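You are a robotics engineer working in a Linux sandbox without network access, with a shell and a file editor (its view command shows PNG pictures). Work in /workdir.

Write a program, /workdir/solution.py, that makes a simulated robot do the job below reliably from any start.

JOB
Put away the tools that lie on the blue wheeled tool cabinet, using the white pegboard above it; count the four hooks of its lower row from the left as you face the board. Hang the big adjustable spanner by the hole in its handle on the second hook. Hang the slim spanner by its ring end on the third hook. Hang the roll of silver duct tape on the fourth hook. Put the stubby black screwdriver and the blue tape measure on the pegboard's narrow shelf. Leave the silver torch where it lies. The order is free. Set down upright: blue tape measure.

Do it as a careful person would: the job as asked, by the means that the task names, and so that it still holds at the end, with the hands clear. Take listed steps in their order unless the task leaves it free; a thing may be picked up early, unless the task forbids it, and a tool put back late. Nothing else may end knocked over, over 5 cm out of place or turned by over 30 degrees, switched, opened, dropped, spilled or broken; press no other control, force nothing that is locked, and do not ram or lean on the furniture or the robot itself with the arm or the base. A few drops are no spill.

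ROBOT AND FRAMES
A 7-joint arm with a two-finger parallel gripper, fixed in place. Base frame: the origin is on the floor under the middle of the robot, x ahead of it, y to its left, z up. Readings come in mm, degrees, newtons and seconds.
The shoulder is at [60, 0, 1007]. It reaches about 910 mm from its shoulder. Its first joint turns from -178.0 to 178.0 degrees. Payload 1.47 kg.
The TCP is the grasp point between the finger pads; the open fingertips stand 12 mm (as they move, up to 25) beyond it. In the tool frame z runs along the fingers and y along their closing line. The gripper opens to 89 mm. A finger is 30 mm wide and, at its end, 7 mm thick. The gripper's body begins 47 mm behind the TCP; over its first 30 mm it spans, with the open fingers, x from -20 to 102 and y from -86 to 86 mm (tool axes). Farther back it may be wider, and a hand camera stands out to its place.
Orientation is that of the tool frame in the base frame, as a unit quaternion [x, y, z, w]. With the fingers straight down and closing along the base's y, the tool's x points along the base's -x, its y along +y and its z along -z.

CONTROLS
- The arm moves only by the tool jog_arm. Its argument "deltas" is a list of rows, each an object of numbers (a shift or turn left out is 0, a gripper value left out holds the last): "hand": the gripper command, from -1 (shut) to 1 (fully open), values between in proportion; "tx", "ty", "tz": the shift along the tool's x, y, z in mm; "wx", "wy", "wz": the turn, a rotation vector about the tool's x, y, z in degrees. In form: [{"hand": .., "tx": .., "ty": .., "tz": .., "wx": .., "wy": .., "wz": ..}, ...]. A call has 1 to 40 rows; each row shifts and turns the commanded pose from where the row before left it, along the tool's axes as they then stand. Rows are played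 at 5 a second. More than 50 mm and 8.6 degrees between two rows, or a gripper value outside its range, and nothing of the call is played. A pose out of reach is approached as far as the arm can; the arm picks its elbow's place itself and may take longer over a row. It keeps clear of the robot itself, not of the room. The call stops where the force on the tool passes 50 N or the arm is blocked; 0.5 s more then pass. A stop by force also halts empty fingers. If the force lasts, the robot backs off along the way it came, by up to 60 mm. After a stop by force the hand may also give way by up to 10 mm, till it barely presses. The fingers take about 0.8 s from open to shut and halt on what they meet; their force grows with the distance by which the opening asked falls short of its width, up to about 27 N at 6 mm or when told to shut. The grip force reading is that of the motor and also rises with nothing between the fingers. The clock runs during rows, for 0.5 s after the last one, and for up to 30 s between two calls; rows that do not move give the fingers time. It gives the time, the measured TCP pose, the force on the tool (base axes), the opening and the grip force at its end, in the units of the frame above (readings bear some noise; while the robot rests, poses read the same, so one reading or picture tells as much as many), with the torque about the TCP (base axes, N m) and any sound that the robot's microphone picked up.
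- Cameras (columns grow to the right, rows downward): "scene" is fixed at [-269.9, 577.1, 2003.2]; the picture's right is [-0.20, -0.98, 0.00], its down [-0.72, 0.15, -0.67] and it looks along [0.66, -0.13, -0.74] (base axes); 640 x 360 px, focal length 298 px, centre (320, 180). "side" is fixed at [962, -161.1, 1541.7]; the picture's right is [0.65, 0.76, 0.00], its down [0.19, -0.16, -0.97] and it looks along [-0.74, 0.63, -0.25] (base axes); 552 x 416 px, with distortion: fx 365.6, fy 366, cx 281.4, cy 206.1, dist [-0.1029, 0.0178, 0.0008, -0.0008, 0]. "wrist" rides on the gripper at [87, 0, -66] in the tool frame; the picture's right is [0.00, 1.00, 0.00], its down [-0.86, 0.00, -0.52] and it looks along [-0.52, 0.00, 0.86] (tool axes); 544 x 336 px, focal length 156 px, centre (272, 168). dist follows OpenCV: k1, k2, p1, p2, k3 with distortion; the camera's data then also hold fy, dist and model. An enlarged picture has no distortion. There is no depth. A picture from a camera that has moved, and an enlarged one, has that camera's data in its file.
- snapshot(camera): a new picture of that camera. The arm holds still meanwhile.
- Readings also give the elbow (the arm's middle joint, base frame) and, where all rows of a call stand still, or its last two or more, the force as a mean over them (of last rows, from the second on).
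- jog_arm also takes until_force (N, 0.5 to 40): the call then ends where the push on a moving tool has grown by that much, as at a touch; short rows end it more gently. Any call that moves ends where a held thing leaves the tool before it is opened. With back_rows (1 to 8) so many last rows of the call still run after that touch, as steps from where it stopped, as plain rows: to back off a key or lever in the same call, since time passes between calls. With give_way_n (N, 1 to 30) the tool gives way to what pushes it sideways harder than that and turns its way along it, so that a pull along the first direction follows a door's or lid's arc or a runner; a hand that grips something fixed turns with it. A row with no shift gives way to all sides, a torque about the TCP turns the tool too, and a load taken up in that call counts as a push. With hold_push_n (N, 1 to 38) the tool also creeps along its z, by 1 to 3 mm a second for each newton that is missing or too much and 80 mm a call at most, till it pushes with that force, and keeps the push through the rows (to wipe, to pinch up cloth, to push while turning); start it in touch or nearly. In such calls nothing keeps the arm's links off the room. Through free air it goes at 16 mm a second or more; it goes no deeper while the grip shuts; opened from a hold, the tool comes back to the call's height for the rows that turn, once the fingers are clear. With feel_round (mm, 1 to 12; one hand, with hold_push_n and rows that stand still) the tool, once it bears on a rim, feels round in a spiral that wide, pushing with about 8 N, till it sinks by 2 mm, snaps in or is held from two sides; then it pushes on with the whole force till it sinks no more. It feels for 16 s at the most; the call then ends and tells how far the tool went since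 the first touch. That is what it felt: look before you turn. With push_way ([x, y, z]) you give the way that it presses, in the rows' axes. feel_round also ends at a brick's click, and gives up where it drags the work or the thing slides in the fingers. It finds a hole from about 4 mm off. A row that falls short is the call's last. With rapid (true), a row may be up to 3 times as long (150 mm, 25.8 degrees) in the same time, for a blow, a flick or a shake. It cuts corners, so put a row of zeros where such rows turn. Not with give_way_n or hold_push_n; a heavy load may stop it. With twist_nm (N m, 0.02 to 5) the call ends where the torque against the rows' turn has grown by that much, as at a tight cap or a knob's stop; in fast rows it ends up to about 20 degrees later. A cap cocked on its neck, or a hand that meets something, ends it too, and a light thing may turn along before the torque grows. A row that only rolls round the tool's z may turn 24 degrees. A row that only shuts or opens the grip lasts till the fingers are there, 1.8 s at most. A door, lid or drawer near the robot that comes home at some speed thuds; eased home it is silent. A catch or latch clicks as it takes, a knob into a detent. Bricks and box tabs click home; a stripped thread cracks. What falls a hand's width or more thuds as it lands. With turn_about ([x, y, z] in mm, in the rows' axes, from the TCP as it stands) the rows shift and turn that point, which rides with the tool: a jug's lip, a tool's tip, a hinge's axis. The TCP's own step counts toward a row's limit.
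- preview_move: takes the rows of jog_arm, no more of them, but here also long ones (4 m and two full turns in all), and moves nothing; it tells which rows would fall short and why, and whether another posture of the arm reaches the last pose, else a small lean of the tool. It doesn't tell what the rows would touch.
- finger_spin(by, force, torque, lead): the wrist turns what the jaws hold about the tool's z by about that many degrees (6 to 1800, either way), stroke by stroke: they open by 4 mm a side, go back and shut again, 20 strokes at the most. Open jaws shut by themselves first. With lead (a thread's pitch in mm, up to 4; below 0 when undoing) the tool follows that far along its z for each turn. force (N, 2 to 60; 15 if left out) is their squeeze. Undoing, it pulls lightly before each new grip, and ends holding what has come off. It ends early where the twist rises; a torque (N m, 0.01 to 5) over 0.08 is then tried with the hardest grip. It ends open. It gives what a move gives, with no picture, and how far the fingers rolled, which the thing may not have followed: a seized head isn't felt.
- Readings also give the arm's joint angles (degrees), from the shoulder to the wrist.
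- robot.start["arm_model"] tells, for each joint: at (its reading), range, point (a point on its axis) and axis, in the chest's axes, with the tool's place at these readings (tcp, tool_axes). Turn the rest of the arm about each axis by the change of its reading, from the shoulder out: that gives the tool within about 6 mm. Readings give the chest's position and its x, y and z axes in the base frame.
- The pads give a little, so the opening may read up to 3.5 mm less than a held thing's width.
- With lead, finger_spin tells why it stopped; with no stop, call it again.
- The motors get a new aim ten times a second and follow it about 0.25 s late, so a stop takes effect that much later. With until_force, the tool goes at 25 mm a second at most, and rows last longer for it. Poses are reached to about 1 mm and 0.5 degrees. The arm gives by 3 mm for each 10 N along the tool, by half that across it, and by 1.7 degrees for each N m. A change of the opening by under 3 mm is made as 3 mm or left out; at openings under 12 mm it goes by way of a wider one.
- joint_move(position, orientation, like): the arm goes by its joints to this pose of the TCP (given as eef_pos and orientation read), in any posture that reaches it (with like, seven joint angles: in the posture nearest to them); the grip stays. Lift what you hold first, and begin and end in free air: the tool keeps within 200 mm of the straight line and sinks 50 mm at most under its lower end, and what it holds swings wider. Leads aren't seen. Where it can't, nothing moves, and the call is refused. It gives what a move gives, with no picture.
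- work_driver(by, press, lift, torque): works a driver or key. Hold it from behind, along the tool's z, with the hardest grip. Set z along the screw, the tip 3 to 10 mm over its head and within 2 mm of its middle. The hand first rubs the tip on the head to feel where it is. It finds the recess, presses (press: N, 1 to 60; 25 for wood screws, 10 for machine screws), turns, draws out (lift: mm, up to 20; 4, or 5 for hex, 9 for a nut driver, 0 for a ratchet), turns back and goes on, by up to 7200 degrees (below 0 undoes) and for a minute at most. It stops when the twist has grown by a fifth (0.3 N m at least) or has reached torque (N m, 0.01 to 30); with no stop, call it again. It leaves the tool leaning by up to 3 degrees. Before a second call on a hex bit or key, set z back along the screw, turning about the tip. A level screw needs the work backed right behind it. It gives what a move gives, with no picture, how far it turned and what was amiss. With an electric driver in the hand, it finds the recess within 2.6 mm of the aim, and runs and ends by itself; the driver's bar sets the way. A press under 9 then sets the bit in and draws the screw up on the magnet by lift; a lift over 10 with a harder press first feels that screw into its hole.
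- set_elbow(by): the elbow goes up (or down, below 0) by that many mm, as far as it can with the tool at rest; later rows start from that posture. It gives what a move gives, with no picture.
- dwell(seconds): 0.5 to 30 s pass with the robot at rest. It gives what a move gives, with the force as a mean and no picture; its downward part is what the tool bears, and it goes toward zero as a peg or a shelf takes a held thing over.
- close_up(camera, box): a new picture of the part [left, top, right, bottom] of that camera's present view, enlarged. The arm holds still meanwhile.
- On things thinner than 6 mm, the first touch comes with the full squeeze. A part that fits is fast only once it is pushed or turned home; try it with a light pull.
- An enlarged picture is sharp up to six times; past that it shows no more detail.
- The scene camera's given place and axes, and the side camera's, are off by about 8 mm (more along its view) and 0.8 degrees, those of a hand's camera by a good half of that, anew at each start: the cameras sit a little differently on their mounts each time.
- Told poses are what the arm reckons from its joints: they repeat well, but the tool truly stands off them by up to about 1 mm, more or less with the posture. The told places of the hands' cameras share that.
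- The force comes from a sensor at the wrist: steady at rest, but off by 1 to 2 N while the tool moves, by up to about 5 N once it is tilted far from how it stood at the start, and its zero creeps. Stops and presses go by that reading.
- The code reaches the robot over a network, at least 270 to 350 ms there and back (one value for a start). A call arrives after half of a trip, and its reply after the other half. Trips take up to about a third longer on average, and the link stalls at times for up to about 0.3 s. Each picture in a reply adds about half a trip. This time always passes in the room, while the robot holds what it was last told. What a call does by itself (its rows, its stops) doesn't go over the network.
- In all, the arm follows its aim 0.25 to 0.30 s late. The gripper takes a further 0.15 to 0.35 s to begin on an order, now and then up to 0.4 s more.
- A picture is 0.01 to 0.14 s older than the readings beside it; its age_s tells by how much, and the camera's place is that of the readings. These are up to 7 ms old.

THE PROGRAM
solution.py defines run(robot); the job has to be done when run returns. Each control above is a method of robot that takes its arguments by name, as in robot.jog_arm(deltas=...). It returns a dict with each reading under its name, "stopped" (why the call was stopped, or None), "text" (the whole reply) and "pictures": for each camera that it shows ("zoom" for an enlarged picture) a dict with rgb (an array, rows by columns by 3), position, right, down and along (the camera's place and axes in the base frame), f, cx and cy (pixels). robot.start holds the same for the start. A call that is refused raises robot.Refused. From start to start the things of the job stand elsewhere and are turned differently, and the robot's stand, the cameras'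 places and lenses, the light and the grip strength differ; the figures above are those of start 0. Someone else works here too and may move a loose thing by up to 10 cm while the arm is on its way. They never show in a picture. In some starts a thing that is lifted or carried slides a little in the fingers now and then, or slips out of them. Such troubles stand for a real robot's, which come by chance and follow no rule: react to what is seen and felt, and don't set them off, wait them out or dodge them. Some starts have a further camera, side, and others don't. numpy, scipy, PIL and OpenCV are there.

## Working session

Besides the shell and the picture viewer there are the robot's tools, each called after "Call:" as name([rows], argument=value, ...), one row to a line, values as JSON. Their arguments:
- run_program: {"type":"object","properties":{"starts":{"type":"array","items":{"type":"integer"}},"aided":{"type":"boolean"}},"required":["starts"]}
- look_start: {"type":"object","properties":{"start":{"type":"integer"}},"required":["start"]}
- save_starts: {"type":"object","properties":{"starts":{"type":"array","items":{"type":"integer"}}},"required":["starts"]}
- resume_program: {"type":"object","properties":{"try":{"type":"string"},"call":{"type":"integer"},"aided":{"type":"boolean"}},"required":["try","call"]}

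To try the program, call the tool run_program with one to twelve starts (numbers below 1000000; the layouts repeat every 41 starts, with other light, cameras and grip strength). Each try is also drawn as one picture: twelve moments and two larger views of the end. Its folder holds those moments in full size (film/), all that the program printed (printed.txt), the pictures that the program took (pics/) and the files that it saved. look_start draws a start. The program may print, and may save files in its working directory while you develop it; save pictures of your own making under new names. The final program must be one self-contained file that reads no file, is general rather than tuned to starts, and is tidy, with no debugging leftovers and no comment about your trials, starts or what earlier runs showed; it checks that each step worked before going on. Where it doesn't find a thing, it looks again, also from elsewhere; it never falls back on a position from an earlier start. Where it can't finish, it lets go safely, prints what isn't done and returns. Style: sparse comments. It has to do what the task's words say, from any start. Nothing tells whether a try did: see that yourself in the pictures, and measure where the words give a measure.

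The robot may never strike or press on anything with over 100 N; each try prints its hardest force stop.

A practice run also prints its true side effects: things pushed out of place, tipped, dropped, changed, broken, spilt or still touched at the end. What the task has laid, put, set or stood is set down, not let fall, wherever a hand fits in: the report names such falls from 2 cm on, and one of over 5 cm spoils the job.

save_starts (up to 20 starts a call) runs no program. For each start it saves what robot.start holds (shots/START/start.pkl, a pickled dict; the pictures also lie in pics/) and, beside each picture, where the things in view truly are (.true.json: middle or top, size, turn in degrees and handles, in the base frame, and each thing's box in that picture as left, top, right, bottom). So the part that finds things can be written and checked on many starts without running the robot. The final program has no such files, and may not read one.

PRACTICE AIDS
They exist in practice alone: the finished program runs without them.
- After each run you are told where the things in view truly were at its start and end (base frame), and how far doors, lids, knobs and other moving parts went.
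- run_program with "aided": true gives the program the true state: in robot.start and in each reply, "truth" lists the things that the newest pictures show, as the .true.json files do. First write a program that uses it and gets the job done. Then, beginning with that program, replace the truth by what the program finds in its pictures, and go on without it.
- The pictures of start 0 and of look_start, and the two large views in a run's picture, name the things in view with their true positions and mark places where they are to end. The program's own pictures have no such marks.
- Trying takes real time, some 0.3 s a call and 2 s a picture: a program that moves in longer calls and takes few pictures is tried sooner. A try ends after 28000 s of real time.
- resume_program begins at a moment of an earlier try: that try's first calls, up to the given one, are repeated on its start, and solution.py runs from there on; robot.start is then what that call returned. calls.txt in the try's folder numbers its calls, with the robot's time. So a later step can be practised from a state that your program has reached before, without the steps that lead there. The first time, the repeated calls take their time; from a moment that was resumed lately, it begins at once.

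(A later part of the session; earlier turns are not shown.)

```bash
cd /workdir/dev; cat src/30_eyes.py src/35_edges.py src/40_things.py
```

```text
# ---------------------------------------------------------------- pictures

HAND_CAMERA = frame((87, 0, -66), axes((-0.5176, 0, 0.8556), Y))
BODY_SLOPE = 0.76


class View:
    """A picture and its camera's pose in the room."""

    def __init__(self, picture, room=np.eye(4), mount=np.eye(4)):
        self.rgb = np.asarray(picture["rgb"], np.float32)
        self.f, self.centre = picture["f"], np.array([picture["cx"], picture["cy"]]) - 0.5
        self.told = frame(picture["position"], axes(picture["along"], np.array(picture["right"], float)))
        self.pose = inv(room) @ self.told @ mount
        self.free = np.ones(self.rgb.shape[:2], np.float32)
        self.blurred = {}

    @property
    def eye(self):
        return self.pose[:3, 3]

    def project(self, points):
        p = (points - self.eye) @ self.pose[:3, :3]
        return self.centre + self.f * p[..., :2] / np.maximum(p[..., 2:], 1e-2)

    def rays(self, pixels):
        return np.c_[(pixels - self.centre) / self.f, np.ones(len(pixels))]

    def hide(self, balls):
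        for ball in balls:
            depth = (ball[:3] - self.eye) @ self.pose[:3, 2]
            if depth > ball[3] + 15:
                stretch = np.linalg.norm(ball[:3] - self.eye) / depth
                middle = tuple(int(v) for v in self.project(ball[:3]))
                cv2.circle(self.free, middle, int(self.f * (ball[3] + 2) * stretch / depth), 0, -1)

    def tones(self, blur):
        """Log brightness, blueness and the free area, blurred by about that many pixels."""
        blur = 2 ** (np.round(2 * np.log2(max(blur, 0.6))) / 2)
        if blur not in self.blurred:
            rgb = cv2.GaussianBlur(self.rgb, (0, 0), blur)
            self.blurred[blur] = np.dstack([np.log(rgb.mean(2) + 10), blueness(rgb), self.free])
        return self.blurred[blur]

    def flat(self, plane, half, scale, image=None):
        """The picture laid onto a plane's x and y; also where it is valid."""
        x, y = (np.arange(-h, h + 1e-6, scale) for h in half)
        points = plane[:3, 3] + x[None, :, None] * plane[:3, 0] + y[:, None, None] * plane[:3, 1]
        pixels = self.project(points).astype(np.float32)
        image = self.rgb if image is None else image
        return (cv2.remap(image, pixels, None, cv2.INTER_LINEAR, borderMode=cv2.BORDER_REPLICATE),
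                cv2.remap(self.free, pixels, None, cv2.INTER_LINEAR) > 0.99)


def blueness(rgb):
    return (rgb[..., 2] - rgb[..., 0]) / (rgb[..., 2] + rgb[..., 0] + 25)


def aimed(eye, target, up=Z, roll=0.0, raise_by=15.0):
    """A tool pose whose camera sees the target somewhat above the fingers."""
    way = np.subtract(target, eye, dtype=float)
    return frame(eye, axes(way, np.cross(way, up))) @ turn(2, roll) @ turn(0, -raise_by) @ inv(HAND_CAMERA)


class Eyes:
    def __init__(self, arm):
        self.arm, self.mount = arm, np.eye(4)

    def look(self, points=None):
        """A picture of the hand's camera, enlarged to hold the points."""
        arm, whole = self.arm, self.arm.robot.start["pictures"]["wrist"]
        size = np.array(whole["rgb"].shape[1::-1], float)
        zoom = 1.0
        if points is not None:
            p = moved(inv(arm.pose @ HAND_CAMERA), points)
            pixels = np.clip([whole["cx"], whole["cy"]] + whole["f"] * p[:, :2] / np.maximum(p[:, 2:], 1), 0, size)
            low, high = pixels.min(0), pixels.max(0)
            zoom = min(6.0, (size / (high - low + 4)).min())
        if zoom > 1.1:
            half = size / zoom / 2
            middle = np.clip((low + high) / 2, half, size - half)
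            box = np.round(np.r_[middle - half, middle + half]).astype(int).tolist()
            picture = arm.robot.close_up(camera="wrist", box=box)["pictures"]["zoom"]
        else:
            picture = arm.robot.snapshot(camera="wrist")["pictures"]["wrist"]
        view = View(picture, arm.room, self.mount)
        view.hide(carried(arm.pose, hand_balls(arm.width)))
        view.free[max(int(view.centre[1] + BODY_SLOPE * view.f), 0):] = 0
        return view


def find_cabinet(view, near, reach, scale, yaws):
    """The blue rim around the dark mat, searched about a frame: its pose and a score."""
    half = np.array([reach, reach])
    rgb, seen = view.flat(near @ frame((0, 0, MAT + RIM_HEIGHT)), half, scale)
    blue = (np.clip(blueness(rgb) * 5, 0, 1) * seen).astype(np.float32)
    dark = (rgb.mean(2) < 0.42 * np.percentile(view.rgb.mean(2), 80)) * (1 - blue) * seen
    steps = np.arange(-440, 441, scale)
    spots = np.stack(np.meshgrid(steps, steps), -1)

    def match(yaw):
        out = (np.abs(spots @ spin(2, yaw)[:2, :2]) - CABINET).max(-1)

        def band(middle, width):
            weight = np.exp(-((out - middle) / width) ** 2)
            return (weight / weight.sum()).astype(np.float32)

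        score = (cv2.filter2D(blue, -1, band(-5, 7) - band(-30, 12), borderType=cv2.BORDER_CONSTANT)
                 + cv2.filter2D(dark, -1, band(-35, 18) - band(20, 14), borderType=cv2.BORDER_CONSTANT))
        row, column = np.unravel_index(score.argmax(), score.shape)
        return float(score.max()), yaw, np.array([column, row]) * scale - half

    best = max((match(yaw) for yaw in yaws), key=lambda m: m[0])
    score, yaw, middle = max((match(best[1] + d) for d in np.arange(-2, 2.1, 0.5)), key=lambda m: m[0])
    return near @ frame((*middle, 0), spin(2, yaw)), score


def peg_holes(view):
    """Pixels of the pegboard's holes."""
    plane, half = frame((0, 0, 1500), spin(0, 90)), np.array([430.0, 230.0])
    rgb, seen = view.flat(plane, half, 1.0)
    grey = rgb.mean(2)
    board = cv2.medianBlur(grey.astype(np.uint8), 21).astype(np.float32)
    spot = cv2.GaussianBlur((board - grey) / (board + 5), (0, 0), 2.2)
    if seen.sum() < 1000:
        return np.zeros((0, 2))
    plain = ndimage.minimum_filter(board * seen, 25, mode="constant") > 0.65 * np.percentile(board[seen], 80)
    points = []
    for row, column in np.argwhere((spot == ndimage.maximum_filter(spot, 15)) & (spot > 0.08) & plain):
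        weight = np.clip(spot[row - 8:row + 9, column - 8:column + 9] - 0.4 * spot[row, column], 0, None)
        points.append((*(np.array(ndimage.center_of_mass(weight))[::-1] + (column - 8, row - 8) - half), 0))
    points = moved(plane, np.reshape(points, (-1, 3)))
    return view.project(points[unit(points - view.eye)[:, 1] > 0.6])


def fit_board(views, room):
    """From the lattice of holes: the room frame, the hand camera's true mount, one hole's x and z, and the misfit."""
    rays = [view.rays(peg_holes(view)) for view in views]
    if min(len(r) for r in rays) < 25:
        return room, np.eye(4), None, np.inf

    def board(x):
        return room @ twist([0, x[6], 0, 0, 0, x[7]])

    def hits(x, i):
        T = inv(board(x)) @ views[i].told @ twist(x[:6])
        d = rays[i] @ T[:3, :3].T
        return (T[:3, 3] - d * T[1, 3] / d[:, 1:2])[:, ::2] - x[8:]

    def wave(x, i):
        return np.exp(2j * np.pi * hits(x, i) / PEG_PITCH).mean(0)

    def misfit(x, cells):
        e = np.concatenate([hits(x, i) - c for i, c in enumerate(cells)]).ravel()
        return np.r_[e / (1 + e * e) ** 0.25, x[:3] / 4, x[3:6] / 0.4]

    tries = [np.r_[np.zeros(6), g, 0, 0] for g in grid(np.arange(-60, 61, 3), np.arange(-4, 4.1, 0.5))]
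    x = max(tries, key=lambda x: sum(np.abs(wave(x, i)).sum() for i in range(len(views))))
    x[8:] = np.angle(wave(x, 0)) / (2 * np.pi) * PEG_PITCH
    for n in list(range(1, len(views) + 1)) + [len(views)]:
        cells = [np.round(hits(x, i) / PEG_PITCH - np.angle(wave(x, i)) / (2 * np.pi)) * PEG_PITCH for i in range(n)]
        fit = least_squares(misfit, x, args=(cells,))
        x = fit.x
    return board(x), twist(x[:6]), x[8:], np.median(np.abs(fit.fun))


# ---------------------------------------------------------------- fitting shapes to pictures

# An edge sample is a row: two points (the one farther out makes the outline), the edge's tangent and outward
# normal, a radius, the way it must face to be seen, and its kind. Four samples in a row make one stretch.
DARK, ANY, BRIGHT, BLUE = -1, 0, 1, 2
Sighting = namedtuple("Sighting", "pose score sight")


def along(points, count):
    points = np.asarray(points, float)
    run = np.r_[0, np.cumsum(np.linalg.norm(np.diff(points, axis=0), axis=1))]
    marks = (np.arange(4 * count) + 0.5) / (4 * count) * run[-1]
    spot = [np.stack([np.interp(marks + d, run, p) for p in points.T], 1) for d in (-0.7, 0, 0.7)]
    return spot[1], unit(spot[2] - spot[0])


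def samples(a, b, tangent, normal, radius, facing, kind):
    columns = a, b, tangent, normal, np.reshape(radius, (-1, 1)), facing, [kind]
    return np.hstack([np.broadcast_to(c, (len(a), np.shape(c)[-1])) for c in columns]).astype(np.float32)


def wall(points, heights, count, kind, boss=False):
    """The side of an outline that has the material on its left. A boss stands on a body that hides it from below."""
    spots, tangent = along(np.c_[points, np.zeros(len(points))], count)
    normal = np.cross(tangent, Z)
    return samples(spots + heights[0] * Z, spots + heights[1] * Z, tangent, normal - boss * 0.3 * Z, 0,
                   boss * unit(Z + normal / 3), kind)


def arc(radius, first, last, middle=(0, 0)):
    a = np.radians(np.linspace(first, last, 40))
    return np.stack([np.cos(a), np.sin(a)], 1) * radius + middle


def lathe(profile, count, kind):
    """Both sides of a body of revolution about x."""
    spots, _ = along(profile, count)
    axis = np.outer(spots[:, 0], X)
    return np.vstack([samples(axis, axis, X, s * Y, spots[:, 1], 0 * Z, kind) for s in (1, -1)])


def rod(a, b, radius, count):
    way = np.subtract(b, a, dtype=float)
    T = frame(a, axes(np.cross(way, X), way))
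    return placed(T, lathe([(0, radius), (np.linalg.norm(way), radius)], count, DARK))


def placed(T, edges):
    edges = edges.copy()
    for i in (0, 3, 6, 9, 13):
        edges[:, i:i + 3] = edges[:, i:i + 3] @ T[:3, :3].T + (i < 6) * T[:3, 3]
    return edges


def outline(edges, poses, view, size):
    """Pixels just inside and outside of each edge at each pose, and how well the edge faces the camera."""
    camera = (inv(poses) @ view.pose).astype(np.float32)
    eye, R = camera[:, None, :3, 3], camera[:, :3, :3]
    a, b = edges[:, :3] - eye, edges[:, 3:6] - eye
    ray = unit(a)
    out = np.cross(edges[:, 6:9], ray)
    seen = np.clip(np.linalg.norm(out, axis=-1) * 4 - 1, 0, 1)
    if edges[:, 13:16].any():
        seen *= np.where(edges[:, 13:16].any(1), np.clip(-5 * (ray * edges[:, 13:16]).sum(-1) - 0.3, 0, 1), 1)
    out = unit(out) * np.where((out * edges[:, 9:12]).sum(-1, keepdims=True) < 0, -1, 1).astype(np.float32)
    spot = (np.where((b * out).sum(-1, keepdims=True) > 0, b, a) + edges[:, 12:13] * out) @ R
    step = size * out @ R
    inside, outside = ((view.centre + view.f * p[..., :2] / np.maximum(p[..., 2:], 1)).astype(np.float32)
                       for p in (spot - step, spot + step))
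    return inside, outside, seen * (spot[..., 2] > 10)


def agreement(edges, poses, views, size, signed):
    """For each pose, how well the edges show in the views (0 to 1), and what share of them is in sight."""
    total, weight, sight = 0, 1e-3, 0
    kind = edges[::4, 16] * (signed | (edges[::4, 16] == BLUE))
    full = np.stack([np.select([kind == BRIGHT, kind == DARK], [0.5, 0.3], 0.16), np.full(len(kind), 0.15)], 1).repeat(4, 0)
    for view in views:
        scale = view.f / np.linalg.norm(at(poses[0], edges[0, :3]) - view.eye)
        pixels = max(size * scale, 0.9)
        inside, outside, seen = outline(edges, poses, view, pixels / scale)
        image = view.tones(pixels / 2)
        inside, outside = (cv2.remap(image, p, None, cv2.INTER_LINEAR) for p in (inside, outside))
        seen = seen * (inside[..., 2] > 0.99) * (outside[..., 2] > 0.99)
        step = np.tanh((inside - outside)[..., :2] / full)
        step = (np.where(kind.repeat(4) == BLUE, step[..., 1], step[..., 0]) * seen).reshape(len(poses), -1, 4).sum(2)
        total = total + np.where(kind == ANY, np.abs(step), step * np.sign(kind)).sum(1)
        weight, sight = weight + seen.sum(1), np.maximum(sight, seen)
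    return total / (weight + 0.1 * len(edges)), sight.mean(1)


def settle(edges, start, views, spread, signed, pivot=np.eye(4), sizes=(3.0, 0.6), crowd=600, trust=0.0):
    """Search about a pose, by the given spread in the pivot's axes, for the best fit: that pose and its score."""
    spread, keep = np.array(spread, float), 24
    tries = rng.normal(size=(crowd, 6))
    tries[0] = 0
    for n, size in enumerate(np.geomspace(*sizes, 14)):
        poses = pivot @ twist(tries * spread) @ inv(pivot) @ start
        score = agreement(edges, poses, views, size, signed)[0] - trust * (tries ** 2).sum(1)
        order = np.argsort(-score)[:keep]
        best = tries[order]
        a, b, c = (rng.random((3, 130)) ** 1.5 * keep).astype(int)
        tries = np.vstack([best, best[a] + 0.6 * (best[b] - best[c]) + rng.normal(size=(130, 6)) * 0.25 * 0.75 ** n])
    pose = poses[order[0]]
    score, sight = agreement(edges, pose[None], views, max(1.2, sizes[1]), signed)
    return Sighting(pose, float(score[0]), float(sight[0]))


def refit(edges, pose, views, spread, signed, pivot, margin):
    """The fit right at a pose, unless one farther off is better by a margin."""
    near = settle(edges, pose, views, np.minimum(spread, 0.5), signed, pivot, (1.5, 0.6), 100, 0.01)
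    far = settle(edges, pose, views, spread, signed, pivot, crowd=1200, trust=0.006)
    return far if far.score > near.score + margin else near



# ---------------------------------------------------------------- the things

Grip = namedtuple("Grip", "pose width opening cost final")


def hand_at(point, closing, approach):
    return frame(point, axes(approach, np.cross(closing, approach)))


def low_grip(x, floor, reach, width, lean, side):
    """A grip across a lying thing at x, with the fingertips' lowest corner on the floor given."""
    a = np.radians(lean)
    hand = hand_at((0, 0, 0), side * Y, (-np.sin(a), 0, -np.cos(a)))
    ahead = np.clip(reach / np.tan(2 * a), -15, 15) if lean else 0
    corner = 15 * np.sign(hand[2, 0]) if lean else 0
    return frame((x + ahead, 0, floor)) @ hand @ frame((corner, 0, -finger_tip(width)))


def both_sides(points, heights, count):
    return np.vstack([wall(side, heights, count, BRIGHT) for side in (points, np.array(points)[::-1] * (1, -1))])


def hook_bend(hook):
    return hook + (0, -HOOK_REACH, 0)


def onto_shelf(pose):
    return [frame((0, -70, 55)) @ pose, frame((0, 0, 32)) @ pose, pose]


class Thing:
    """A tool's shape in its own frame, and where it was last seen."""
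    handy, symmetric = 0, False

    def __init__(self):
        self.pose, self.placed, self.tries = None, False, 0

    @property
    def telltale(self):
        """The part to look at while it is held."""
        return self.balls[:, :3]

    @property
    def middle(self):
        return self.edges[:, :3].mean(0)

    def looks(self):
        """The ways it may lie on the mat: its edges and its pose before any shift or yaw."""
        return [(self.edges, frame((0, 0, MAT + self.height)))]

    def blocks(self):
        found = []
        yaw = heading(self.pose[:, 0] if abs(self.pose[2, 0]) < 0.7 else self.pose[:, 1])
        for low, high, corner in self.boxes:
            points = moved(turn(2, -yaw) @ self.pose, grid(*zip(low, high)))
            part = block(points.min(0), points.max(0))
            part[:3], part[6], part[7] = spin(2, yaw) @ part[:3], yaw, corner * (self.pose[2, 2] > 0.9)
            found.append(part)
        return found


class Spanner(Thing):
    """Its frame lies in the hole, with x along the handle."""
    telltale = np.array([(-8, 0, 0), (55, 0, 0)])
    leeway = (1.5, 1.5, 4, 4, 3, 2)

    def looks(self):
        edges, rest = type(self).edges, frame((0, 0, MAT + self.height))
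        return [(edges, rest), (placed(np.diag([1, -1, 1, 1]), edges), rest)]

    def grips(self):
        return [Grip(low_grip(self.balance + shift, 0.5 - self.height, 5, self.width, lean, side), self.width, opening,
                     abs(lean - 20) * 1.5 + abs(shift) * 3 + (42 - opening) * 2, side > 0)
                for lean in range(-30, 51, 10) for shift in (0, -12, 10, -24) for side in (1, -1)
                for opening in (self.width + 22, self.width + 10)]

    def goals(self, hooks):
        """From where it shows against the mat: over the hook's tip, round the bend and down the shank."""
        bend = hook_bend(hooks[self.hook])
        found = []
        for tilt in (58, 50, 42):
            stations = [(bend + (0, -180, -125), 95), (bend + TIP_WAY * (TIP_LENGTH + 22), tilt), (bend + TIP_WAY * 7, tilt),
                        (bend + (0, 0, 1), 34), (bend + (0, 8, 0), self.end[1] + 3), (bend + (0, self.end[0], -1), self.end[1])]
            found.append(([frame(p, spin(0, -a) @ axes(-Y, -Z)) for p, a in stations], (58 - tilt) * 4))
        return found


class BigSpanner(Spanner):
    name, hook = "adjustable spanner", 1
    height, width, balance, play, end = 4.5, 22.0, 101.0, 3.2, (9, 13)
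    boxes = [((-12, -13, -4.5), (135, 13, 5), 0), ((128, -29, -4.5), (196, 27, 11), 15)]
    balls = np.array([(x, 0, 0, 12) for x in range(0, 130, 18)]
                     + [(x, y, 3, 12) for x in (145, 165, 184) for y in (-17, 0, 15)], float)
    edges = np.vstack([
        wall(arc(5.5, 360, 0), (3.5, 3.5), 4, BRIGHT), wall(arc(11.2, 90, 270), (2.5, 0), 4, BRIGHT),
        both_sides([(0, -11), (30, -10.4), (60, -10), (90, -10), (108, -10.8), (124, -12.8)], (2.5, 0), 8),
        wall([(139.5, -17.3), (153.5, -22.3), (161.5, -27.3), (171.5, -28.3), (190.5, -13.3)], (9, 2), 3, BRIGHT),
        wall([(190.5, -13.3), (165.5, -3.3), (168.5, 6.7), (195.5, -1.3)], (9, 9), 2, BRIGHT),
        wall([(195.5, 2), (188.5, 16.7), (183.5, 20.7), (160.5, 26.7), (141.5, 23.7), (133.5, 20.7)], (9, 2), 4, BRIGHT)])


class SlimSpanner(Spanner):
    name, hook = "slim spanner", 2
    height, width, balance, play, end = 4.0, 13.0, 82.0, 4.7, (20, 3)
    boxes = [((-11, -11, -4), (140, 11, 5), 0), ((133, -15, -4), (165, 15, 5), 10)]
    balls = np.array([(x, 0, 0, 11) for x in range(0, 140, 17)] + [(150, 0, 0, 15)], float)
    edges = np.vstack([
        wall(arc(7, 360, 0), (4, 4), 4, BRIGHT), wall(arc(10.5, 50, 310), (4, 2), 5, BRIGHT),
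        both_sides([(12, -7.2), (20, -6.5), (45, -6.3), (90, -6.9), (118, -7.7), (134, -9.5)], (1, 0), 8),
        wall([(140, -11), (149, -14.5), (157, -13), (163, -6)], (2, 0), 2, BRIGHT),
        wall([(162, -3.5), (149, -6), (145, 0), (147, 6), (159, 10)], (2, 2), 2, BRIGHT),
        wall([(158, 13), (150, 15.5), (142, 14.5), (136, 10.5)], (2, 0), 2, BRIGHT)])


class DuctTape(Thing):
    name, hook, height, symmetric = "duct tape", 3, 24.0, True
    leeway = (3, 3, 4, 4, 4, 0)
    boxes = [((-58, -58, -24), (58, 58, 24), 58)]
    balls = np.array([(*(spin(2, a) @ (47, 0, z)), 14) for a in range(0, 360, 24) for z in (-12, 12)])
    edges = np.vstack([wall(arc(57.5, 0, 360), (24, -24), 10, BRIGHT), wall(arc(57.5, 0, 360), (24, 24), 8, BRIGHT),
                       wall(arc(38.5, 360, 0), (24, 24), 10, BRIGHT)])

    def grips(self):
        found = []
        for around, lean, side in grid(range(0, 360, 15), range(-40, 41, 10), (1, -1)):
            approach = spin(0, lean) @ -Z
            hand = hand_at(np.array([46.5, 0, 12]) - approach * (8 + abs(lean) / 6), side * X, approach)
            found.append(Grip(turn(2, around) @ hand, 22, 48, abs(lean) * 4, True))
        return found

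    def goals(self, hooks):
        x, _, z = hooks[self.hook]
        found = []
        for roll in range(0, 360, 15):
            R = spin(0, 90) @ spin(2, roll)
            found.append(([frame((x, y, z + up), R) for y, up in ((-150, 5), (-72, 5), (-56, -16), (-56, -34))], 0))
        return found


class ShelfThing(Thing):
    leeway = (7, 7, 2, 1, 3, 10)

    def goals(self, hooks):
        """Places on the shelf, clear of where the spanners hang."""
        found = []
        for yaw in self.shelf_yaws:
            balls = carried(turn(2, yaw), self.balls)
            low, high = (balls[:, :2] - balls[:, 3:]).min(0), (balls[:, :2] + balls[:, 3:]).max(0)
            for x, y in grid((0, -35, 35, -205, 205), (0, -8, 8)):
                play = (SHELF_DEPTH - high[1] + low[1]) / 2 - abs(y)
                aside = min(abs(x - hooks[n][0]) for n in (1, 2)) - (high[0] - low[0]) / 2
                if play > 2 and aside > 35:
                    cost = max(14 - play, 0) * self.fussy + abs(y) + max(55 - aside, 0) * 2 + (abs(x) > 100) * self.outer
                    for roll, pitch in self.cants:
                        R = spin(2, yaw) @ spin(1, pitch) @ spin(0, roll)
                        T = frame((*((x, SHELF_Y + y) - (low + high) / 2), SHELF_Z + self.height), R)
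                        found.append((onto_shelf(T), cost + 2 * abs(roll) + 3 * abs(pitch)))
        return found


class Screwdriver(ShelfThing):
    name, height, fussy, outer, handy = "screwdriver", 16.5, 5, 30, 180
    shelf_yaws = [side * a + b for a in (20, 32, 42, 48, 53) for side in (1, -1) for b in (0, 180)]
    cants = grid((0, -13, 13), (0, -8, 8))
    boxes = [((-22, -18, -16.5), (36, 18, 17), 5), ((30, -4, -4), (73, 4, 4), 0)]
    balls = np.array([(-7, 0, 0, 16.5), (6, 0, 0, 16.5), (22, 0, 0, 14), (45, 0, 0, 4), (58, 0, 0, 4), (69, 0, 0, 3)], float)
    edges = np.vstack([lathe([(-18, 16), (-10, 17.5), (8, 17.5), (21, 13.5), (29, 14.5)], 4, ANY),
                       lathe([(35, 2.8), (55, 2.8)], 3, BRIGHT), lathe([(58, 2.8), (66, 2.3)], 1, ANY),
                       wall([(-20, 10), (-22, 0), (-20, -10)], (8, -8), 2, ANY), wall([(32, -10), (32, 10)], (9, 0), 1, ANY)])

    def grips(self):
        square = [Grip(low_grip(2, 6.5 - self.height, 10, 35, lean, side), 35, opening, abs(lean) * 0.3 + (62 - opening) * 3, True)
                  for lean in range(-70, 71, 10) for side in (1, -1) for opening in (62, 48)]
        return square + [Grip(turn(0, roll) @ low_grip(2, -6.5, 6.5, 35, lean, side), 35, 47, 150 + abs(lean), False)
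                         for roll, lean, side in grid((-18, 18), range(-30, 31, 15), (1, -1))]

    def goals(self, hooks):
        """Where the hand has no room to lean aside, the blade may lie on the shelf's lip."""
        return super().goals(hooks) + [(onto_shelf(frame((x, -35, SHELF_Z + self.height + 1), spin(2, yaw) @ spin(1, pitch))), 250 + pitch)
                                       for x, yaw, pitch in grid((0, -35, 35, -205, 205), (-70, -90, -110), (0, 6))]


class TapeMeasure(ShelfThing):
    name, height, fussy, outer = "tape measure", 33.5, 10, 0
    shelf_yaws, cants = range(0, 360, 10), [(0, 0)]
    boxes = [((-36, -16, -33.5), (36, 16, 33.5), 3)]
    balls = np.array([(x, y, z, 9) for x, z in ((-27, -24), (0, -24), (27, -24), (-26, 2), (26, 2), (-15, 20), (15, 20))
                      for y in (-7, 7)], float)
    edges = np.vstack(
        [placed(turn(0, 90), wall([(36, -32), (35, -12), *arc(34.5, 0, 180, (-0.8, -0.8)), (-34.5, -32), (36, -32)],
                                  (-15.5, 15.5), 14, ANY))]
        + [placed(frame((-1.5, 0, 0)) @ turn(0, a), wall(arc(27.5, 0, 360), (16, 19), 9, BLUE, True)) for a in (90, -90)]
        + [placed(frame((-1.5, 0, 0)) @ turn(1, 40.5), wall(arc(1, 0, 360) * (10, 8), (35, 37.5), 4, BLUE, True))])

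    def looks(self):
        return super().looks() + [(self.edges, frame((0, 0, MAT + 18), spin(0, a))) for a in (90, -90)]

    def grips(self):
        found = []
        for lean, side in grid(range(-90, 91, 10), (1, -1)):
            approach = spin(1, lean) @ -Z
            found += [Grip(hand_at(up * Z - 8 * approach, side * Y, approach), 30, opening,
                           abs(lean) * 0.3 + (60 - opening) * 3 + 2 * up, True) for opening in (60, 46) for up in (0, 11)]
            approach = spin(0, lean) @ -Z
            found += [Grip(hand_at(-5 * Z - back * approach, side * X, approach), 71, OPEN,
                           110 + 60 * (abs(lean) < 40) + 3 * back, True) for back in (3, 13)]
        return found


class Torch(Thing):
    name, height = "torch", 22.0
    boxes = [((-84, -17, -22), (35, 17, 17), 0), ((30, -23, -22), (84, 23, 23), 0)]
    edges = np.vstack([lathe([(-80, 15), (22, 15), (46, 22), (80, 22)], 8, BRIGHT),
                       wall([(-83, 10), (-83, -10)], (9, 0), 1, BRIGHT), wall([(83, -14), (83, 14)], (15, 0), 1, BRIGHT)])
```

```bash
cd /workdir/dev; cat src/50_find.py src/60_plan.py src/65_scout.py
```

```text
# ---------------------------------------------------------------- finding things

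SCALE = 2.0


def mat_map(views, cabinet, height):
    """How bright all the views agree that it is at a height over the cabinet."""
    half, layers = CABINET + 16, []
    for view in views:
        tones, seen = view.flat(cabinet @ frame((0, 0, height)), half, SCALE, view.tones(1))
        if seen.sum() > 500:
            value = tones[..., 0] - np.percentile(tones[..., 0][seen], 30)
            layers.append(np.where(seen, np.clip((value - 0.3) / 0.45, 0, 1), np.nan))
    return np.nan_to_num(np.fmin.reduce(layers + [np.full(seen.shape, np.nan)]), nan=0.3).astype(np.float32)


def peaks(score, count):
    tops = np.argwhere(score == ndimage.maximum_filter(score, 13))
    return tops[np.argsort(-score[tuple(tops.T)])[:count]]


def bright_seeds(edges, rest, views, cabinet):
    """Likely poses of a thing with bright parts, by sliding its outline over the mat."""
    edges = placed(rest, edges[edges[:, 16] == BRIGHT])
    bright = np.max([mat_map(views, cabinet, edges[:, 2].mean() + d) for d in (-8, -4, 0, 4)], 0)
    bright = cv2.GaussianBlur(bright, (0, 0), 0.7)
    middle = edges[:, :3].mean(0) * (1, 1, 0)
    spots = np.vstack([edges[:, :3] - middle + (edges[:, 12:13] + d) * edges[:, 9:12] for d in (-2.5, 3.5)])
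    size, yaws, scores = int(np.linalg.norm(spots[:, :2], axis=1).max() / SCALE) + 2, np.arange(0, 360, 4), []
    for yaw in yaws:
        cells = np.round(spots @ spin(2, yaw)[:2].T / SCALE).astype(int) + size
        kernel = np.zeros((2 * size + 1,) * 2, np.float32)
        np.add.at(kernel, (cells[:, 1], cells[:, 0]), np.repeat([1, -1], len(edges)))
        scores.append(cv2.filter2D(bright, -1, kernel, borderType=cv2.BORDER_REPLICATE))
    scores = np.array(scores) * np.pad(np.ones(np.subtract(bright.shape, 26)), 13)
    found = []
    for row, column in peaks(scores.max(0), 5):
        for flip in (0, 180):
            spot = np.array([column, row]) * SCALE - CABINET - 16
            found.append(cabinet @ frame((*spot, 0), spin(2, yaws[scores[:, row, column].argmax()] + flip)) @ frame(-middle) @ rest)
    return found


def blue_seeds(edges, rest, views, cabinet):
    """Likely poses of a thing with blue parts, from the blue that is not the cabinet's rim."""
    found = []
    for view in views:
        blue = np.minimum(view.tones(1)[..., 1], 0.3) * view.free
        rays = view.rays(np.argwhere(blue > 0.13)[:, ::-1]) @ view.pose[:3, :3].T
        low, high = (moved(inv(cabinet), view.eye + rays * (z - view.eye[2]) / np.minimum(rays[:, 2:], -1e-3))[:, :2]
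                     for z in (MAT + RIM_HEIGHT / 2, MAT + 38))
        keep = (np.abs((np.abs(low) - CABINET).max(1) + 5) > 16) & (np.abs(high) < CABINET + 10).all(1)
        found.append((high[keep], np.full(keep.sum(), 1 / view.f ** 2)))
    spots, weights = (np.concatenate(part) for part in zip(*found))
    counts = np.histogram2d(*spots.T, [np.arange(-h - 12, h + 13, 4) for h in CABINET], weights=weights)[0]
    seeds = []
    for cell in peaks(ndimage.gaussian_filter(counts, 4), 3):
        tries = grid(range(-28, 29, 4), range(-28, 29, 4), range(0, 360, 12))
        poses = cabinet @ frame(np.c_[tries[:, :2] + cell * 4 - CABINET - 10, tries[:, :1] * 0], spin(2, tries[:, 2])) @ rest
        near = [v for v in views if agreement(edges, poses[len(poses) // 2][None], [v], 3, True)[1] > 0.2][:3]
        if near:
            seeds += list(poses[np.argsort(-agreement(edges[::2][:len(edges) // 8 * 4], poses, near, 3.5, True)[0])[:3]])
    return seeds


def on_mat(edges, pose, views, spread=4.0):
    """The best fit near a pose, sliding and turning on the mat."""
    pivot = frame(at(pose, edges[:, :3].mean(0)))
    views = [v for v in views if agreement(edges, pose[None], [v], 3, True)[1] > 0.1]
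    if not views:
        return Sighting(pose, 0, 0)
    return settle(edges, pose, views, (spread, spread, 0, 0, 0, spread), True, pivot, crowd=int(40 * spread))


def search(thing, views, cabinet):
    """The best sighting of a thing anywhere on the mat, and the edges it shows."""
    def is_inside(pose):
        return (np.abs(at(inv(cabinet) @ pose, thing.middle)[:2]) < CABINET - 12).all()

    best = Sighting(None, 0, 0), thing.edges
    for edges, rest in thing.looks():
        seeds = list(filter(is_inside, (blue_seeds if BLUE in edges[:, 16] else bright_seeds)(edges, rest, views, cabinet)))
        rough = agreement(edges, np.array(seeds), views, 3, True)[0] if seeds else np.zeros(0)
        for n in np.argsort(-rough)[:3]:
            seen = on_mat(edges, seeds[n], views) if rough[n] > 0.6 * rough.max() else best[0]
            if seen.score > best[0].score and is_inside(seen.pose):
                best = seen, edges
        if best[0].score > 0.6 and not isinstance(thing, Spanner):
            break
    return best


def without(views, things):
    """The views with some things blanked out."""
    views = [copy.copy(view) for view in views]
    for view in views:
        view.free, view.blurred = view.free.copy(), {}
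        for thing in things:
            _, pixels, seen = outline(thing.edges, thing.pose[None], view, 3)
            if (seen > 0).mean() > 0.4:
                cv2.fillConvexPoly(view.free, cv2.convexHull(np.clip(pixels[seen > 0], -3000, 3000).astype(np.int32)), 0)
    return views


def hook_edges(prongs, reach):
    """A hook's frame lies on the board, level with its bend."""
    parts = []
    for x in prongs:
        bend = np.array([x, -reach, 0])
        parts += [rod((x, -10, (10 - reach) * 0.07), bend, 2.3, 5), rod(bend + 2 * TIP_WAY, bend + TIP_LENGTH * TIP_WAY, 2.3, 3)]
    return np.vstack(parts)


HOOK_ROW = np.vstack([hook_edges(HOOK_XS[1:3], HOOK_REACH), hook_edges(HOOK_XS[3] + np.array([-11.5, 11.5]), HOOK_REACH + 11)])
RIM = np.vstack([wall(grid((-1, 1), (-1, 1))[order] * (CABINET - inset), (MAT + RIM_HEIGHT, MAT), 40, BLUE)
                 for order, inset in (([0, 2, 3, 1, 0], 0), ([0, 1, 3, 2, 0], RIM_WIDTH))])


def find_hook_row(views, hole):
    """The middle of the lower row, from its three free hooks and the lattice they sit in; also a score."""
    x, z = hole + (PEG_PITCH / 2, HOOK_RISE)
    cells = grid(range(-3, 4), [0], range(-4, 5)) + np.round(np.array([-x, 0, SHELF_Z + 190 - z]) / PEG_PITCH)
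    tries = cells * PEG_PITCH + (x, 0, z)
    score = agreement(HOOK_ROW, frame(tries), views, 2, True)[0]
    return tries[score.argmax()], score.max()


# ---------------------------------------------------------------- planning

LET_GO = 13
SHELF_TOP = block((-268, -94, SHELF_Z - 9), (268, 0, SHELF_Z))
Plan = namedtuple("Plan", "cost grip postures goal")
Move = namedtuple("Move", "cost thing plan turning")


def board_blocks(hooks):
    z = hooks[1][2]
    blocks = [block((-2000, 18, 0), (2000, 500, 3000)), block((-455, 0, 1118), (455, 100, 1800)),
              block((-268, -94, SHELF_Z - 9), (268, 0, SHELF_Z - 7)), block((-268, -96, SHELF_Z - 9), (268, -91, SHELF_Z + 15)),
              block((-455, -125, z + 90), (455, 0, 1800)), block((165, -75, z - 65), (228, 0, 1800)),
              block((-428, -98, z - 110), (-308, 0, z + 25))]
    for (x, _, z), half, reach in zip(hooks[1:], (3, 3, 14), (84, 84, 96)):
        blocks += [block((x - half, -reach + 8, z - 8), (x + half, 0, z + 3)),
                   block((x - half, -reach, z), (x + half, 12 - reach, z + 20))]
    return blocks


def cabinet_blocks(cabinet):
    """The mat comes first."""
    x, y = CABINET
    blocks = [block((-x, -y, 0), (x, y, MAT)), block((-x, -y - 60, 0), (x + 70, y, MAT - 25))]
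    for s in (-1, 1):
        blocks += [block((s * (x - 4) - 4, -y, 0), (s * (x - 4) + 4, y, MAT + RIM_HEIGHT)),
                   block((-x, s * (y - 4) - 4, 0), (x, s * (y - 4) + 4, MAT + RIM_HEIGHT))]
    for part in blocks:
        part[:3], part[6] = at(cabinet, part[:3]), heading(cabinet[:, 0])
    return blocks


def under_shelf(hand):
    return np.clip(hand[1, 3] + 110, 0, 70)


def stand_off(hand):
    """A pose before a grip, with the fingers above anything on the mat."""
    back = hand @ frame((0, 0, -65 - 0.6 * under_shelf(hand)))
    lowest = moved(back, [(-15, 0, 25), (15, 0, 25)])[:, 2].min()
    return frame((0, 0, max(MAT + 85 - lowest, 10))) @ back


def lifting(hand):
    """The way up with a thing: off the mat first, then back and over the others."""
    return [frame((0, 0, 25)) @ hand, frame((*(-65 * hand[:2, 2] - (0, under_shelf(hand))), 82)) @ hand]


def tightness(gap):
    return np.where(gap > 1.5, 400 / (np.maximum(gap, 0) + 1) + np.clip(14 - gap, 0, None) * 3, np.inf)


def sweep(poses, balls, blocks):
    """The least gap along each of several paths."""
    poses = np.asarray(poses)
    spots = carried(poses, balls)
    spots = np.concatenate([spots, (spots[..., 1:, :, :] + spots[..., :-1, :, :]) / 2], -3)
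    return gaps(spots, blocks).min((-1, -2))


class Planner:
    """Chooses a grip that suits both the place where a thing lies and the one it goes to."""

    def __init__(self, robot):
        self.arm = Arm(robot)
        self.cabinet = frame((0, CABINET_Y, 0))
        self.hooks = np.outer(HOOK_XS, X) + (SHELF_Z + 190) * Z
        self.things = [BigSpanner(), SlimSpanner(), DuctTape(), Torch(), TapeMeasure(), Screwdriver()]

    def loose(self, but=None):
        return [b for t in self.things if t is not but and t.pose is not None for b in t.blocks()]

    def blocks(self, but=None):
        return cabinet_blocks(self.cabinet) + board_blocks(self.hooks) + self.loose(but)

    def in_reach(self, poses):
        wrist = at(self.arm.room @ np.asarray(poses), (0, 0, -WRIST[2]))
        return (np.linalg.norm(wrist - SHOULDER, axis=-1) < 715).all(-1)

    def picks(self, thing, pose):
        """The grips that fit where the thing lies, with their costs."""
        blocks, found = self.blocks(thing), []
        for grip in thing.grips():
            hand = pose @ grip.pose
            if abs(hand[2, 1]) > 0.4 or hand[2, 2] > -0.3:
                continue
            path, balls = [stand_off(hand), hand, *lifting(hand)], hand_balls(grip.opening)
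            low = carried(hand, balls)
            if (low[:, 2] - 1.25 * low[:, 3]).min() > MAT - 2 and self.in_reach(path):
                brush = sweep(path[2:] @ inv(grip.pose), thing.balls, blocks) < 0
                found.append((grip.cost + tightness(sweep(path, balls, blocks[1:])) + 150 * brush, grip))
        return sorted((f for f in found if np.isfinite(f[0])), key=lambda f: f[0])

    def mat_goals(self, thing):
        """Free places on the mat, at best with the thing in line with the robot."""
        me, found = at(inv(self.arm.room), SHOULDER)[:2], []
        middle = (thing.balls[:, :3].min(0) + thing.balls[:, :3].max(0)) / 2 * (1, 1, 0)
        for x, y, off in grid(range(-240, 241, 60), range(-150, 91, 40), range(-160, 181, 20)):
            spot = at(self.cabinet, (x, y, MAT + thing.height))
            T = frame(spot, spin(2, heading(me - spot[:2]) + thing.handy + off)) @ frame(-middle)
            if (np.abs(moved(inv(self.cabinet) @ T, thing.balls[:, :3])[:, :2]) < CABINET - 50).all():
                found.append(([frame((0, 0, up)) @ T for up in (85, 30, 0)], 2 * abs(off) + 0.3 * abs(x) + 0.6 * abs(y + 30)))
        return found

    def best_goal(self, thing, hold, width, joints, goals, bound=np.inf):
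        """The best of the goals for a thing held so: its cost, its path and the postures to begin it in."""
        blocks, best = self.blocks(thing), (bound, None, None)
        paths = np.array([path for path, _ in goals])
        costs = np.array([cost for _, cost in goals], float)
        near = np.flatnonzero(self.in_reach(paths @ hold))
        hands = paths[near] @ hold
        leaving = hands[:, -1:] @ frame(np.outer((0, -30, -60), Z))
        gap = np.min([sweep(hands, hand_balls(width), blocks[1:]), sweep(leaving, hand_balls(min(width + LET_GO, OPEN)), blocks[1:]),
                      sweep(paths[near], thing.balls, self.loose(thing)) - 8], 0)
        gap[sweep(leaving, hand_balls(width), [SHELF_TOP]) < 0] = 0
        for cost, n in sorted(zip(costs[near] + tightness(gap), near)):
            if cost >= best[0]:
                break
            first, strain = self.arm.postures(list(paths[n] @ hold), blocks, best[0] - cost)
            cost += np.min(strain + 0.6 * np.clip(np.linalg.norm(first - joints, axis=1) - 130, 0, None), initial=np.inf)
            if cost < best[0]:
                best = (cost, list(paths[n]), (first, strain))
        return best

    def plan(self, thing, goals, final=True):
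        blocks, best = self.blocks(thing), Plan(np.inf, None, None, None)
        for cost, grip in self.picks(thing, thing.pose):
            if cost >= best.cost:
                break
            if final and not grip.final:
                continue
            hand = thing.pose @ grip.pose
            first, strain = self.arm.postures([stand_off(hand), hand, lifting(hand)[1]], blocks, best.cost - cost)
            if len(first):
                cost += strain.min()
                rest, path, _ = self.best_goal(thing, grip.pose, grip.width, self.arm.nearest(first, strain), goals, best.cost - cost)
                if path:
                    best = Plan(cost + rest, grip, (first, strain), path)
        return best

    def next_move(self, thing):
        """Straight to its place, or first to a handier spot on the mat if that is much easier."""
        goals, pose = thing.goals(self.hooks), thing.pose
        direct = self.plan(thing, goals)
        if direct.cost > 340:
            first = self.plan(thing, self.mat_goals(thing), False)
            if first.cost + 80 < direct.cost:
                thing.pose = first.goal[-1]
                cost, thing.pose = max(first.cost, self.plan(thing, goals).cost) + 80, pose
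                if cost < direct.cost:
                    return Move(cost, thing, first, True)
        return Move(direct.cost, thing, direct, False)


# ---------------------------------------------------------------- looking round

class Scout(Planner):
    """Finds the furniture and the things with the hand's camera."""

    def __init__(self, robot):
        super().__init__(robot)
        self.eyes = Eyes(self.arm)

    @property
    def on_the_mat(self):
        return [thing for thing in self.things if not thing.placed]

    def keep_clear(self, of_board=0):
        self.arm.blocks = self.blocks()
        self.arm.fences = [block((-350, -445, 0), (350, 0, MAT + 68)), block((-900, -of_board, 0), (900, 50, 2000))]

    def find_bearings(self):
        arm, robot = self.arm, self.arm.robot
        for attempt in range(3):
            picture = robot.snapshot(camera="scene")["pictures"]["scene"]
            cabinet, score = find_cabinet(View(picture), np.eye(4), 1300, 5.0, range(0, 180, 4))
            if score > 0.5:
                break
            arm.shift((0, 0, 80), until_force=10)
        else:
            raise Trouble("the cabinet was not found")
        if cabinet[:3, 1] @ cabinet[:3, 3] < 0:
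            cabinet = cabinet @ turn(2, 180)
        arm.room = cabinet @ inv(self.cabinet)
        self.keep_clear(180)
        arm.reach([aimed((x, y, 1400), at(self.cabinet, MAT * Z), roll=roll)
                   for roll in (0, 180) for y in (-470, -400) for x in (0, 100, -100)])
        cabinet, score = find_cabinet(self.eyes.look(), self.cabinet, 440, 2.5, (-3, 0, 3))
        if score > 0.5:
            arm.room = arm.room @ cabinet @ inv(self.cabinet)
        for aside in (0, 35, -35):
            if self.find_board(at(inv(arm.room), SHOULDER)[0] * 0.4 + aside):
                return
        raise Trouble("the pegboard's hooks were not found")

    def find_board(self, x):
        """Five views of the holes fix the board and the camera's mount."""
        arm, views = self.arm, []
        self.keep_clear(130)
        for across, rise, roll in ((0, 0, 0), (-90, 0, -55), (110, 0, 0), (0, 40, 55), (-110, -30, 0)):
            arm.reach([aimed((x + across, y, z + rise), (x - across * 0.4, 0, 1420 - rise), roll=roll * k, raise_by=25)
                       for k in (1, 0.7, 0.3) for y, z in ((-270, 1440), (-300, 1410), (-340, 1380))])
            views.append(self.eyes.look())
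        room, mount, hole, misfit = fit_board(views, arm.room)
        if misfit > 0.9:
            return False
        for view in views:
            view.pose = inv(room) @ view.told @ mount
        middle, score = find_hook_row(views, hole)
        if score < 0.2:
            return False
        arm.room, self.eyes.mount = room @ frame(middle * X), mount
        self.hooks[:, 2] = middle[2]
        return True

    def mat_views(self, side, nearer):
        """Enlarged views of the whole mat from over one half of it."""
        eyes = [(side * x, y + nearer, z) for x, y, z in ((150, -360, 1370), (120, -400, 1350), (80, -320, 1370), (150, -300, 1370))]
        self.keep_clear()
        self.arm.reach([aimed(eye, (side * 160, -200, MAT), up=Y, roll=roll) for roll in (0, -side * 40, side * 40) for eye in eyes])
        parts = (((-30, 337), (-440, -200)), ((-30, 337), (-240, 15)), ((-337, 30), (-440, 15)))
        return [self.eyes.look(grid(side * np.array(xs), ys, (MAT, MAT + 40))) for xs, ys in parts]

    def survey(self):
        """Find what lies on the mat, looking again from elsewhere while something is missing."""
        first = 1 if self.arm.pose[0, 3] > 0 else -1
        for nearer in (0, 90):
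            views = self.mat_views(first, nearer) + self.mat_views(-first, nearer)
            rim = settle(RIM, self.cabinet, views, (5, 4, 0, 0, 0, 0.5), True, self.cabinet, (5, 1.5), 150)
            if rim.score > 0.5:
                self.cabinet = rim.pose
            found = []
            for thing in self.on_the_mat:
                seen = on_mat(thing.edges, thing.pose, views) if thing.pose is not None else None
                thing.pose = seen.pose if seen and seen.score > 0.6 else None
                found += [thing] * (thing.pose is not None)
            for thing in [t for t in self.on_the_mat if t.pose is None]:
                seen, edges = search(thing, without(views, found), self.cabinet)
                if seen.score > 0.48:
                    thing.pose, thing.edges = seen.pose, edges
                    found.append(thing)
            if len(found) == len(self.on_the_mat):
                return

    def others(self, thing):
        return [t for t in self.on_the_mat if t is not thing and t.pose is not None]

    def sight(self, thing, view, spread=3.0):
        return on_mat(thing.edges, thing.pose, without([view], self.others(thing)), spread)

    def close_look(self, thing):
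        return self.eyes.look(padded(moved(thing.pose, thing.balls[:, :3]), 24))

    def confirm(self, thing):
        """Make sure that a thing still lies where it was seen."""
        seen = self.sight(thing, self.close_look(thing))
        if seen.score < 0.42:
            raise Moved("it is not where it was seen")
        thing.pose = frame(seen.pose[:3, 3], (thing.pose if thing.symmetric else seen.pose)[:3, :3])

    def confirm_neighbours(self, thing):
        view = self.eyes.look()
        for other in self.others(thing):
            if np.linalg.norm(at(other.pose, other.middle) - at(thing.pose, thing.middle)) < 280:
                seen = self.sight(other, view)
                if seen.sight > 0.5 and seen.score < 0.3:
                    raise Moved(f"the {other.name} is not where it was seen")

    def is_in_place(self, thing):
        """Whether it shows where it was let go."""
        seen = settle(thing.edges, thing.pose, [self.close_look(thing)], thing.leeway, False, thing.pose, trust=0.005)
        if seen.score > 0.4:
            thing.pose = seen.pose
        return seen.score > 0.4

    def inspect(self, thing):
        """Look from the front, and if need be from both sides, whether it is in its place."""
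        spot = at(thing.pose, thing.middle)
        for aside in (0, 90, -90):
            self.keep_clear()
            self.arm.reach([aimed((spot[0] * k + aside, y, spot[2] + rise), spot, raise_by=22)
                            for k in (1, 0.8, 0.6) for y, rise in ((-260, 70), (-310, 40), (-330, 130))])
            if self.is_in_place(thing):
                return True
        return False
```

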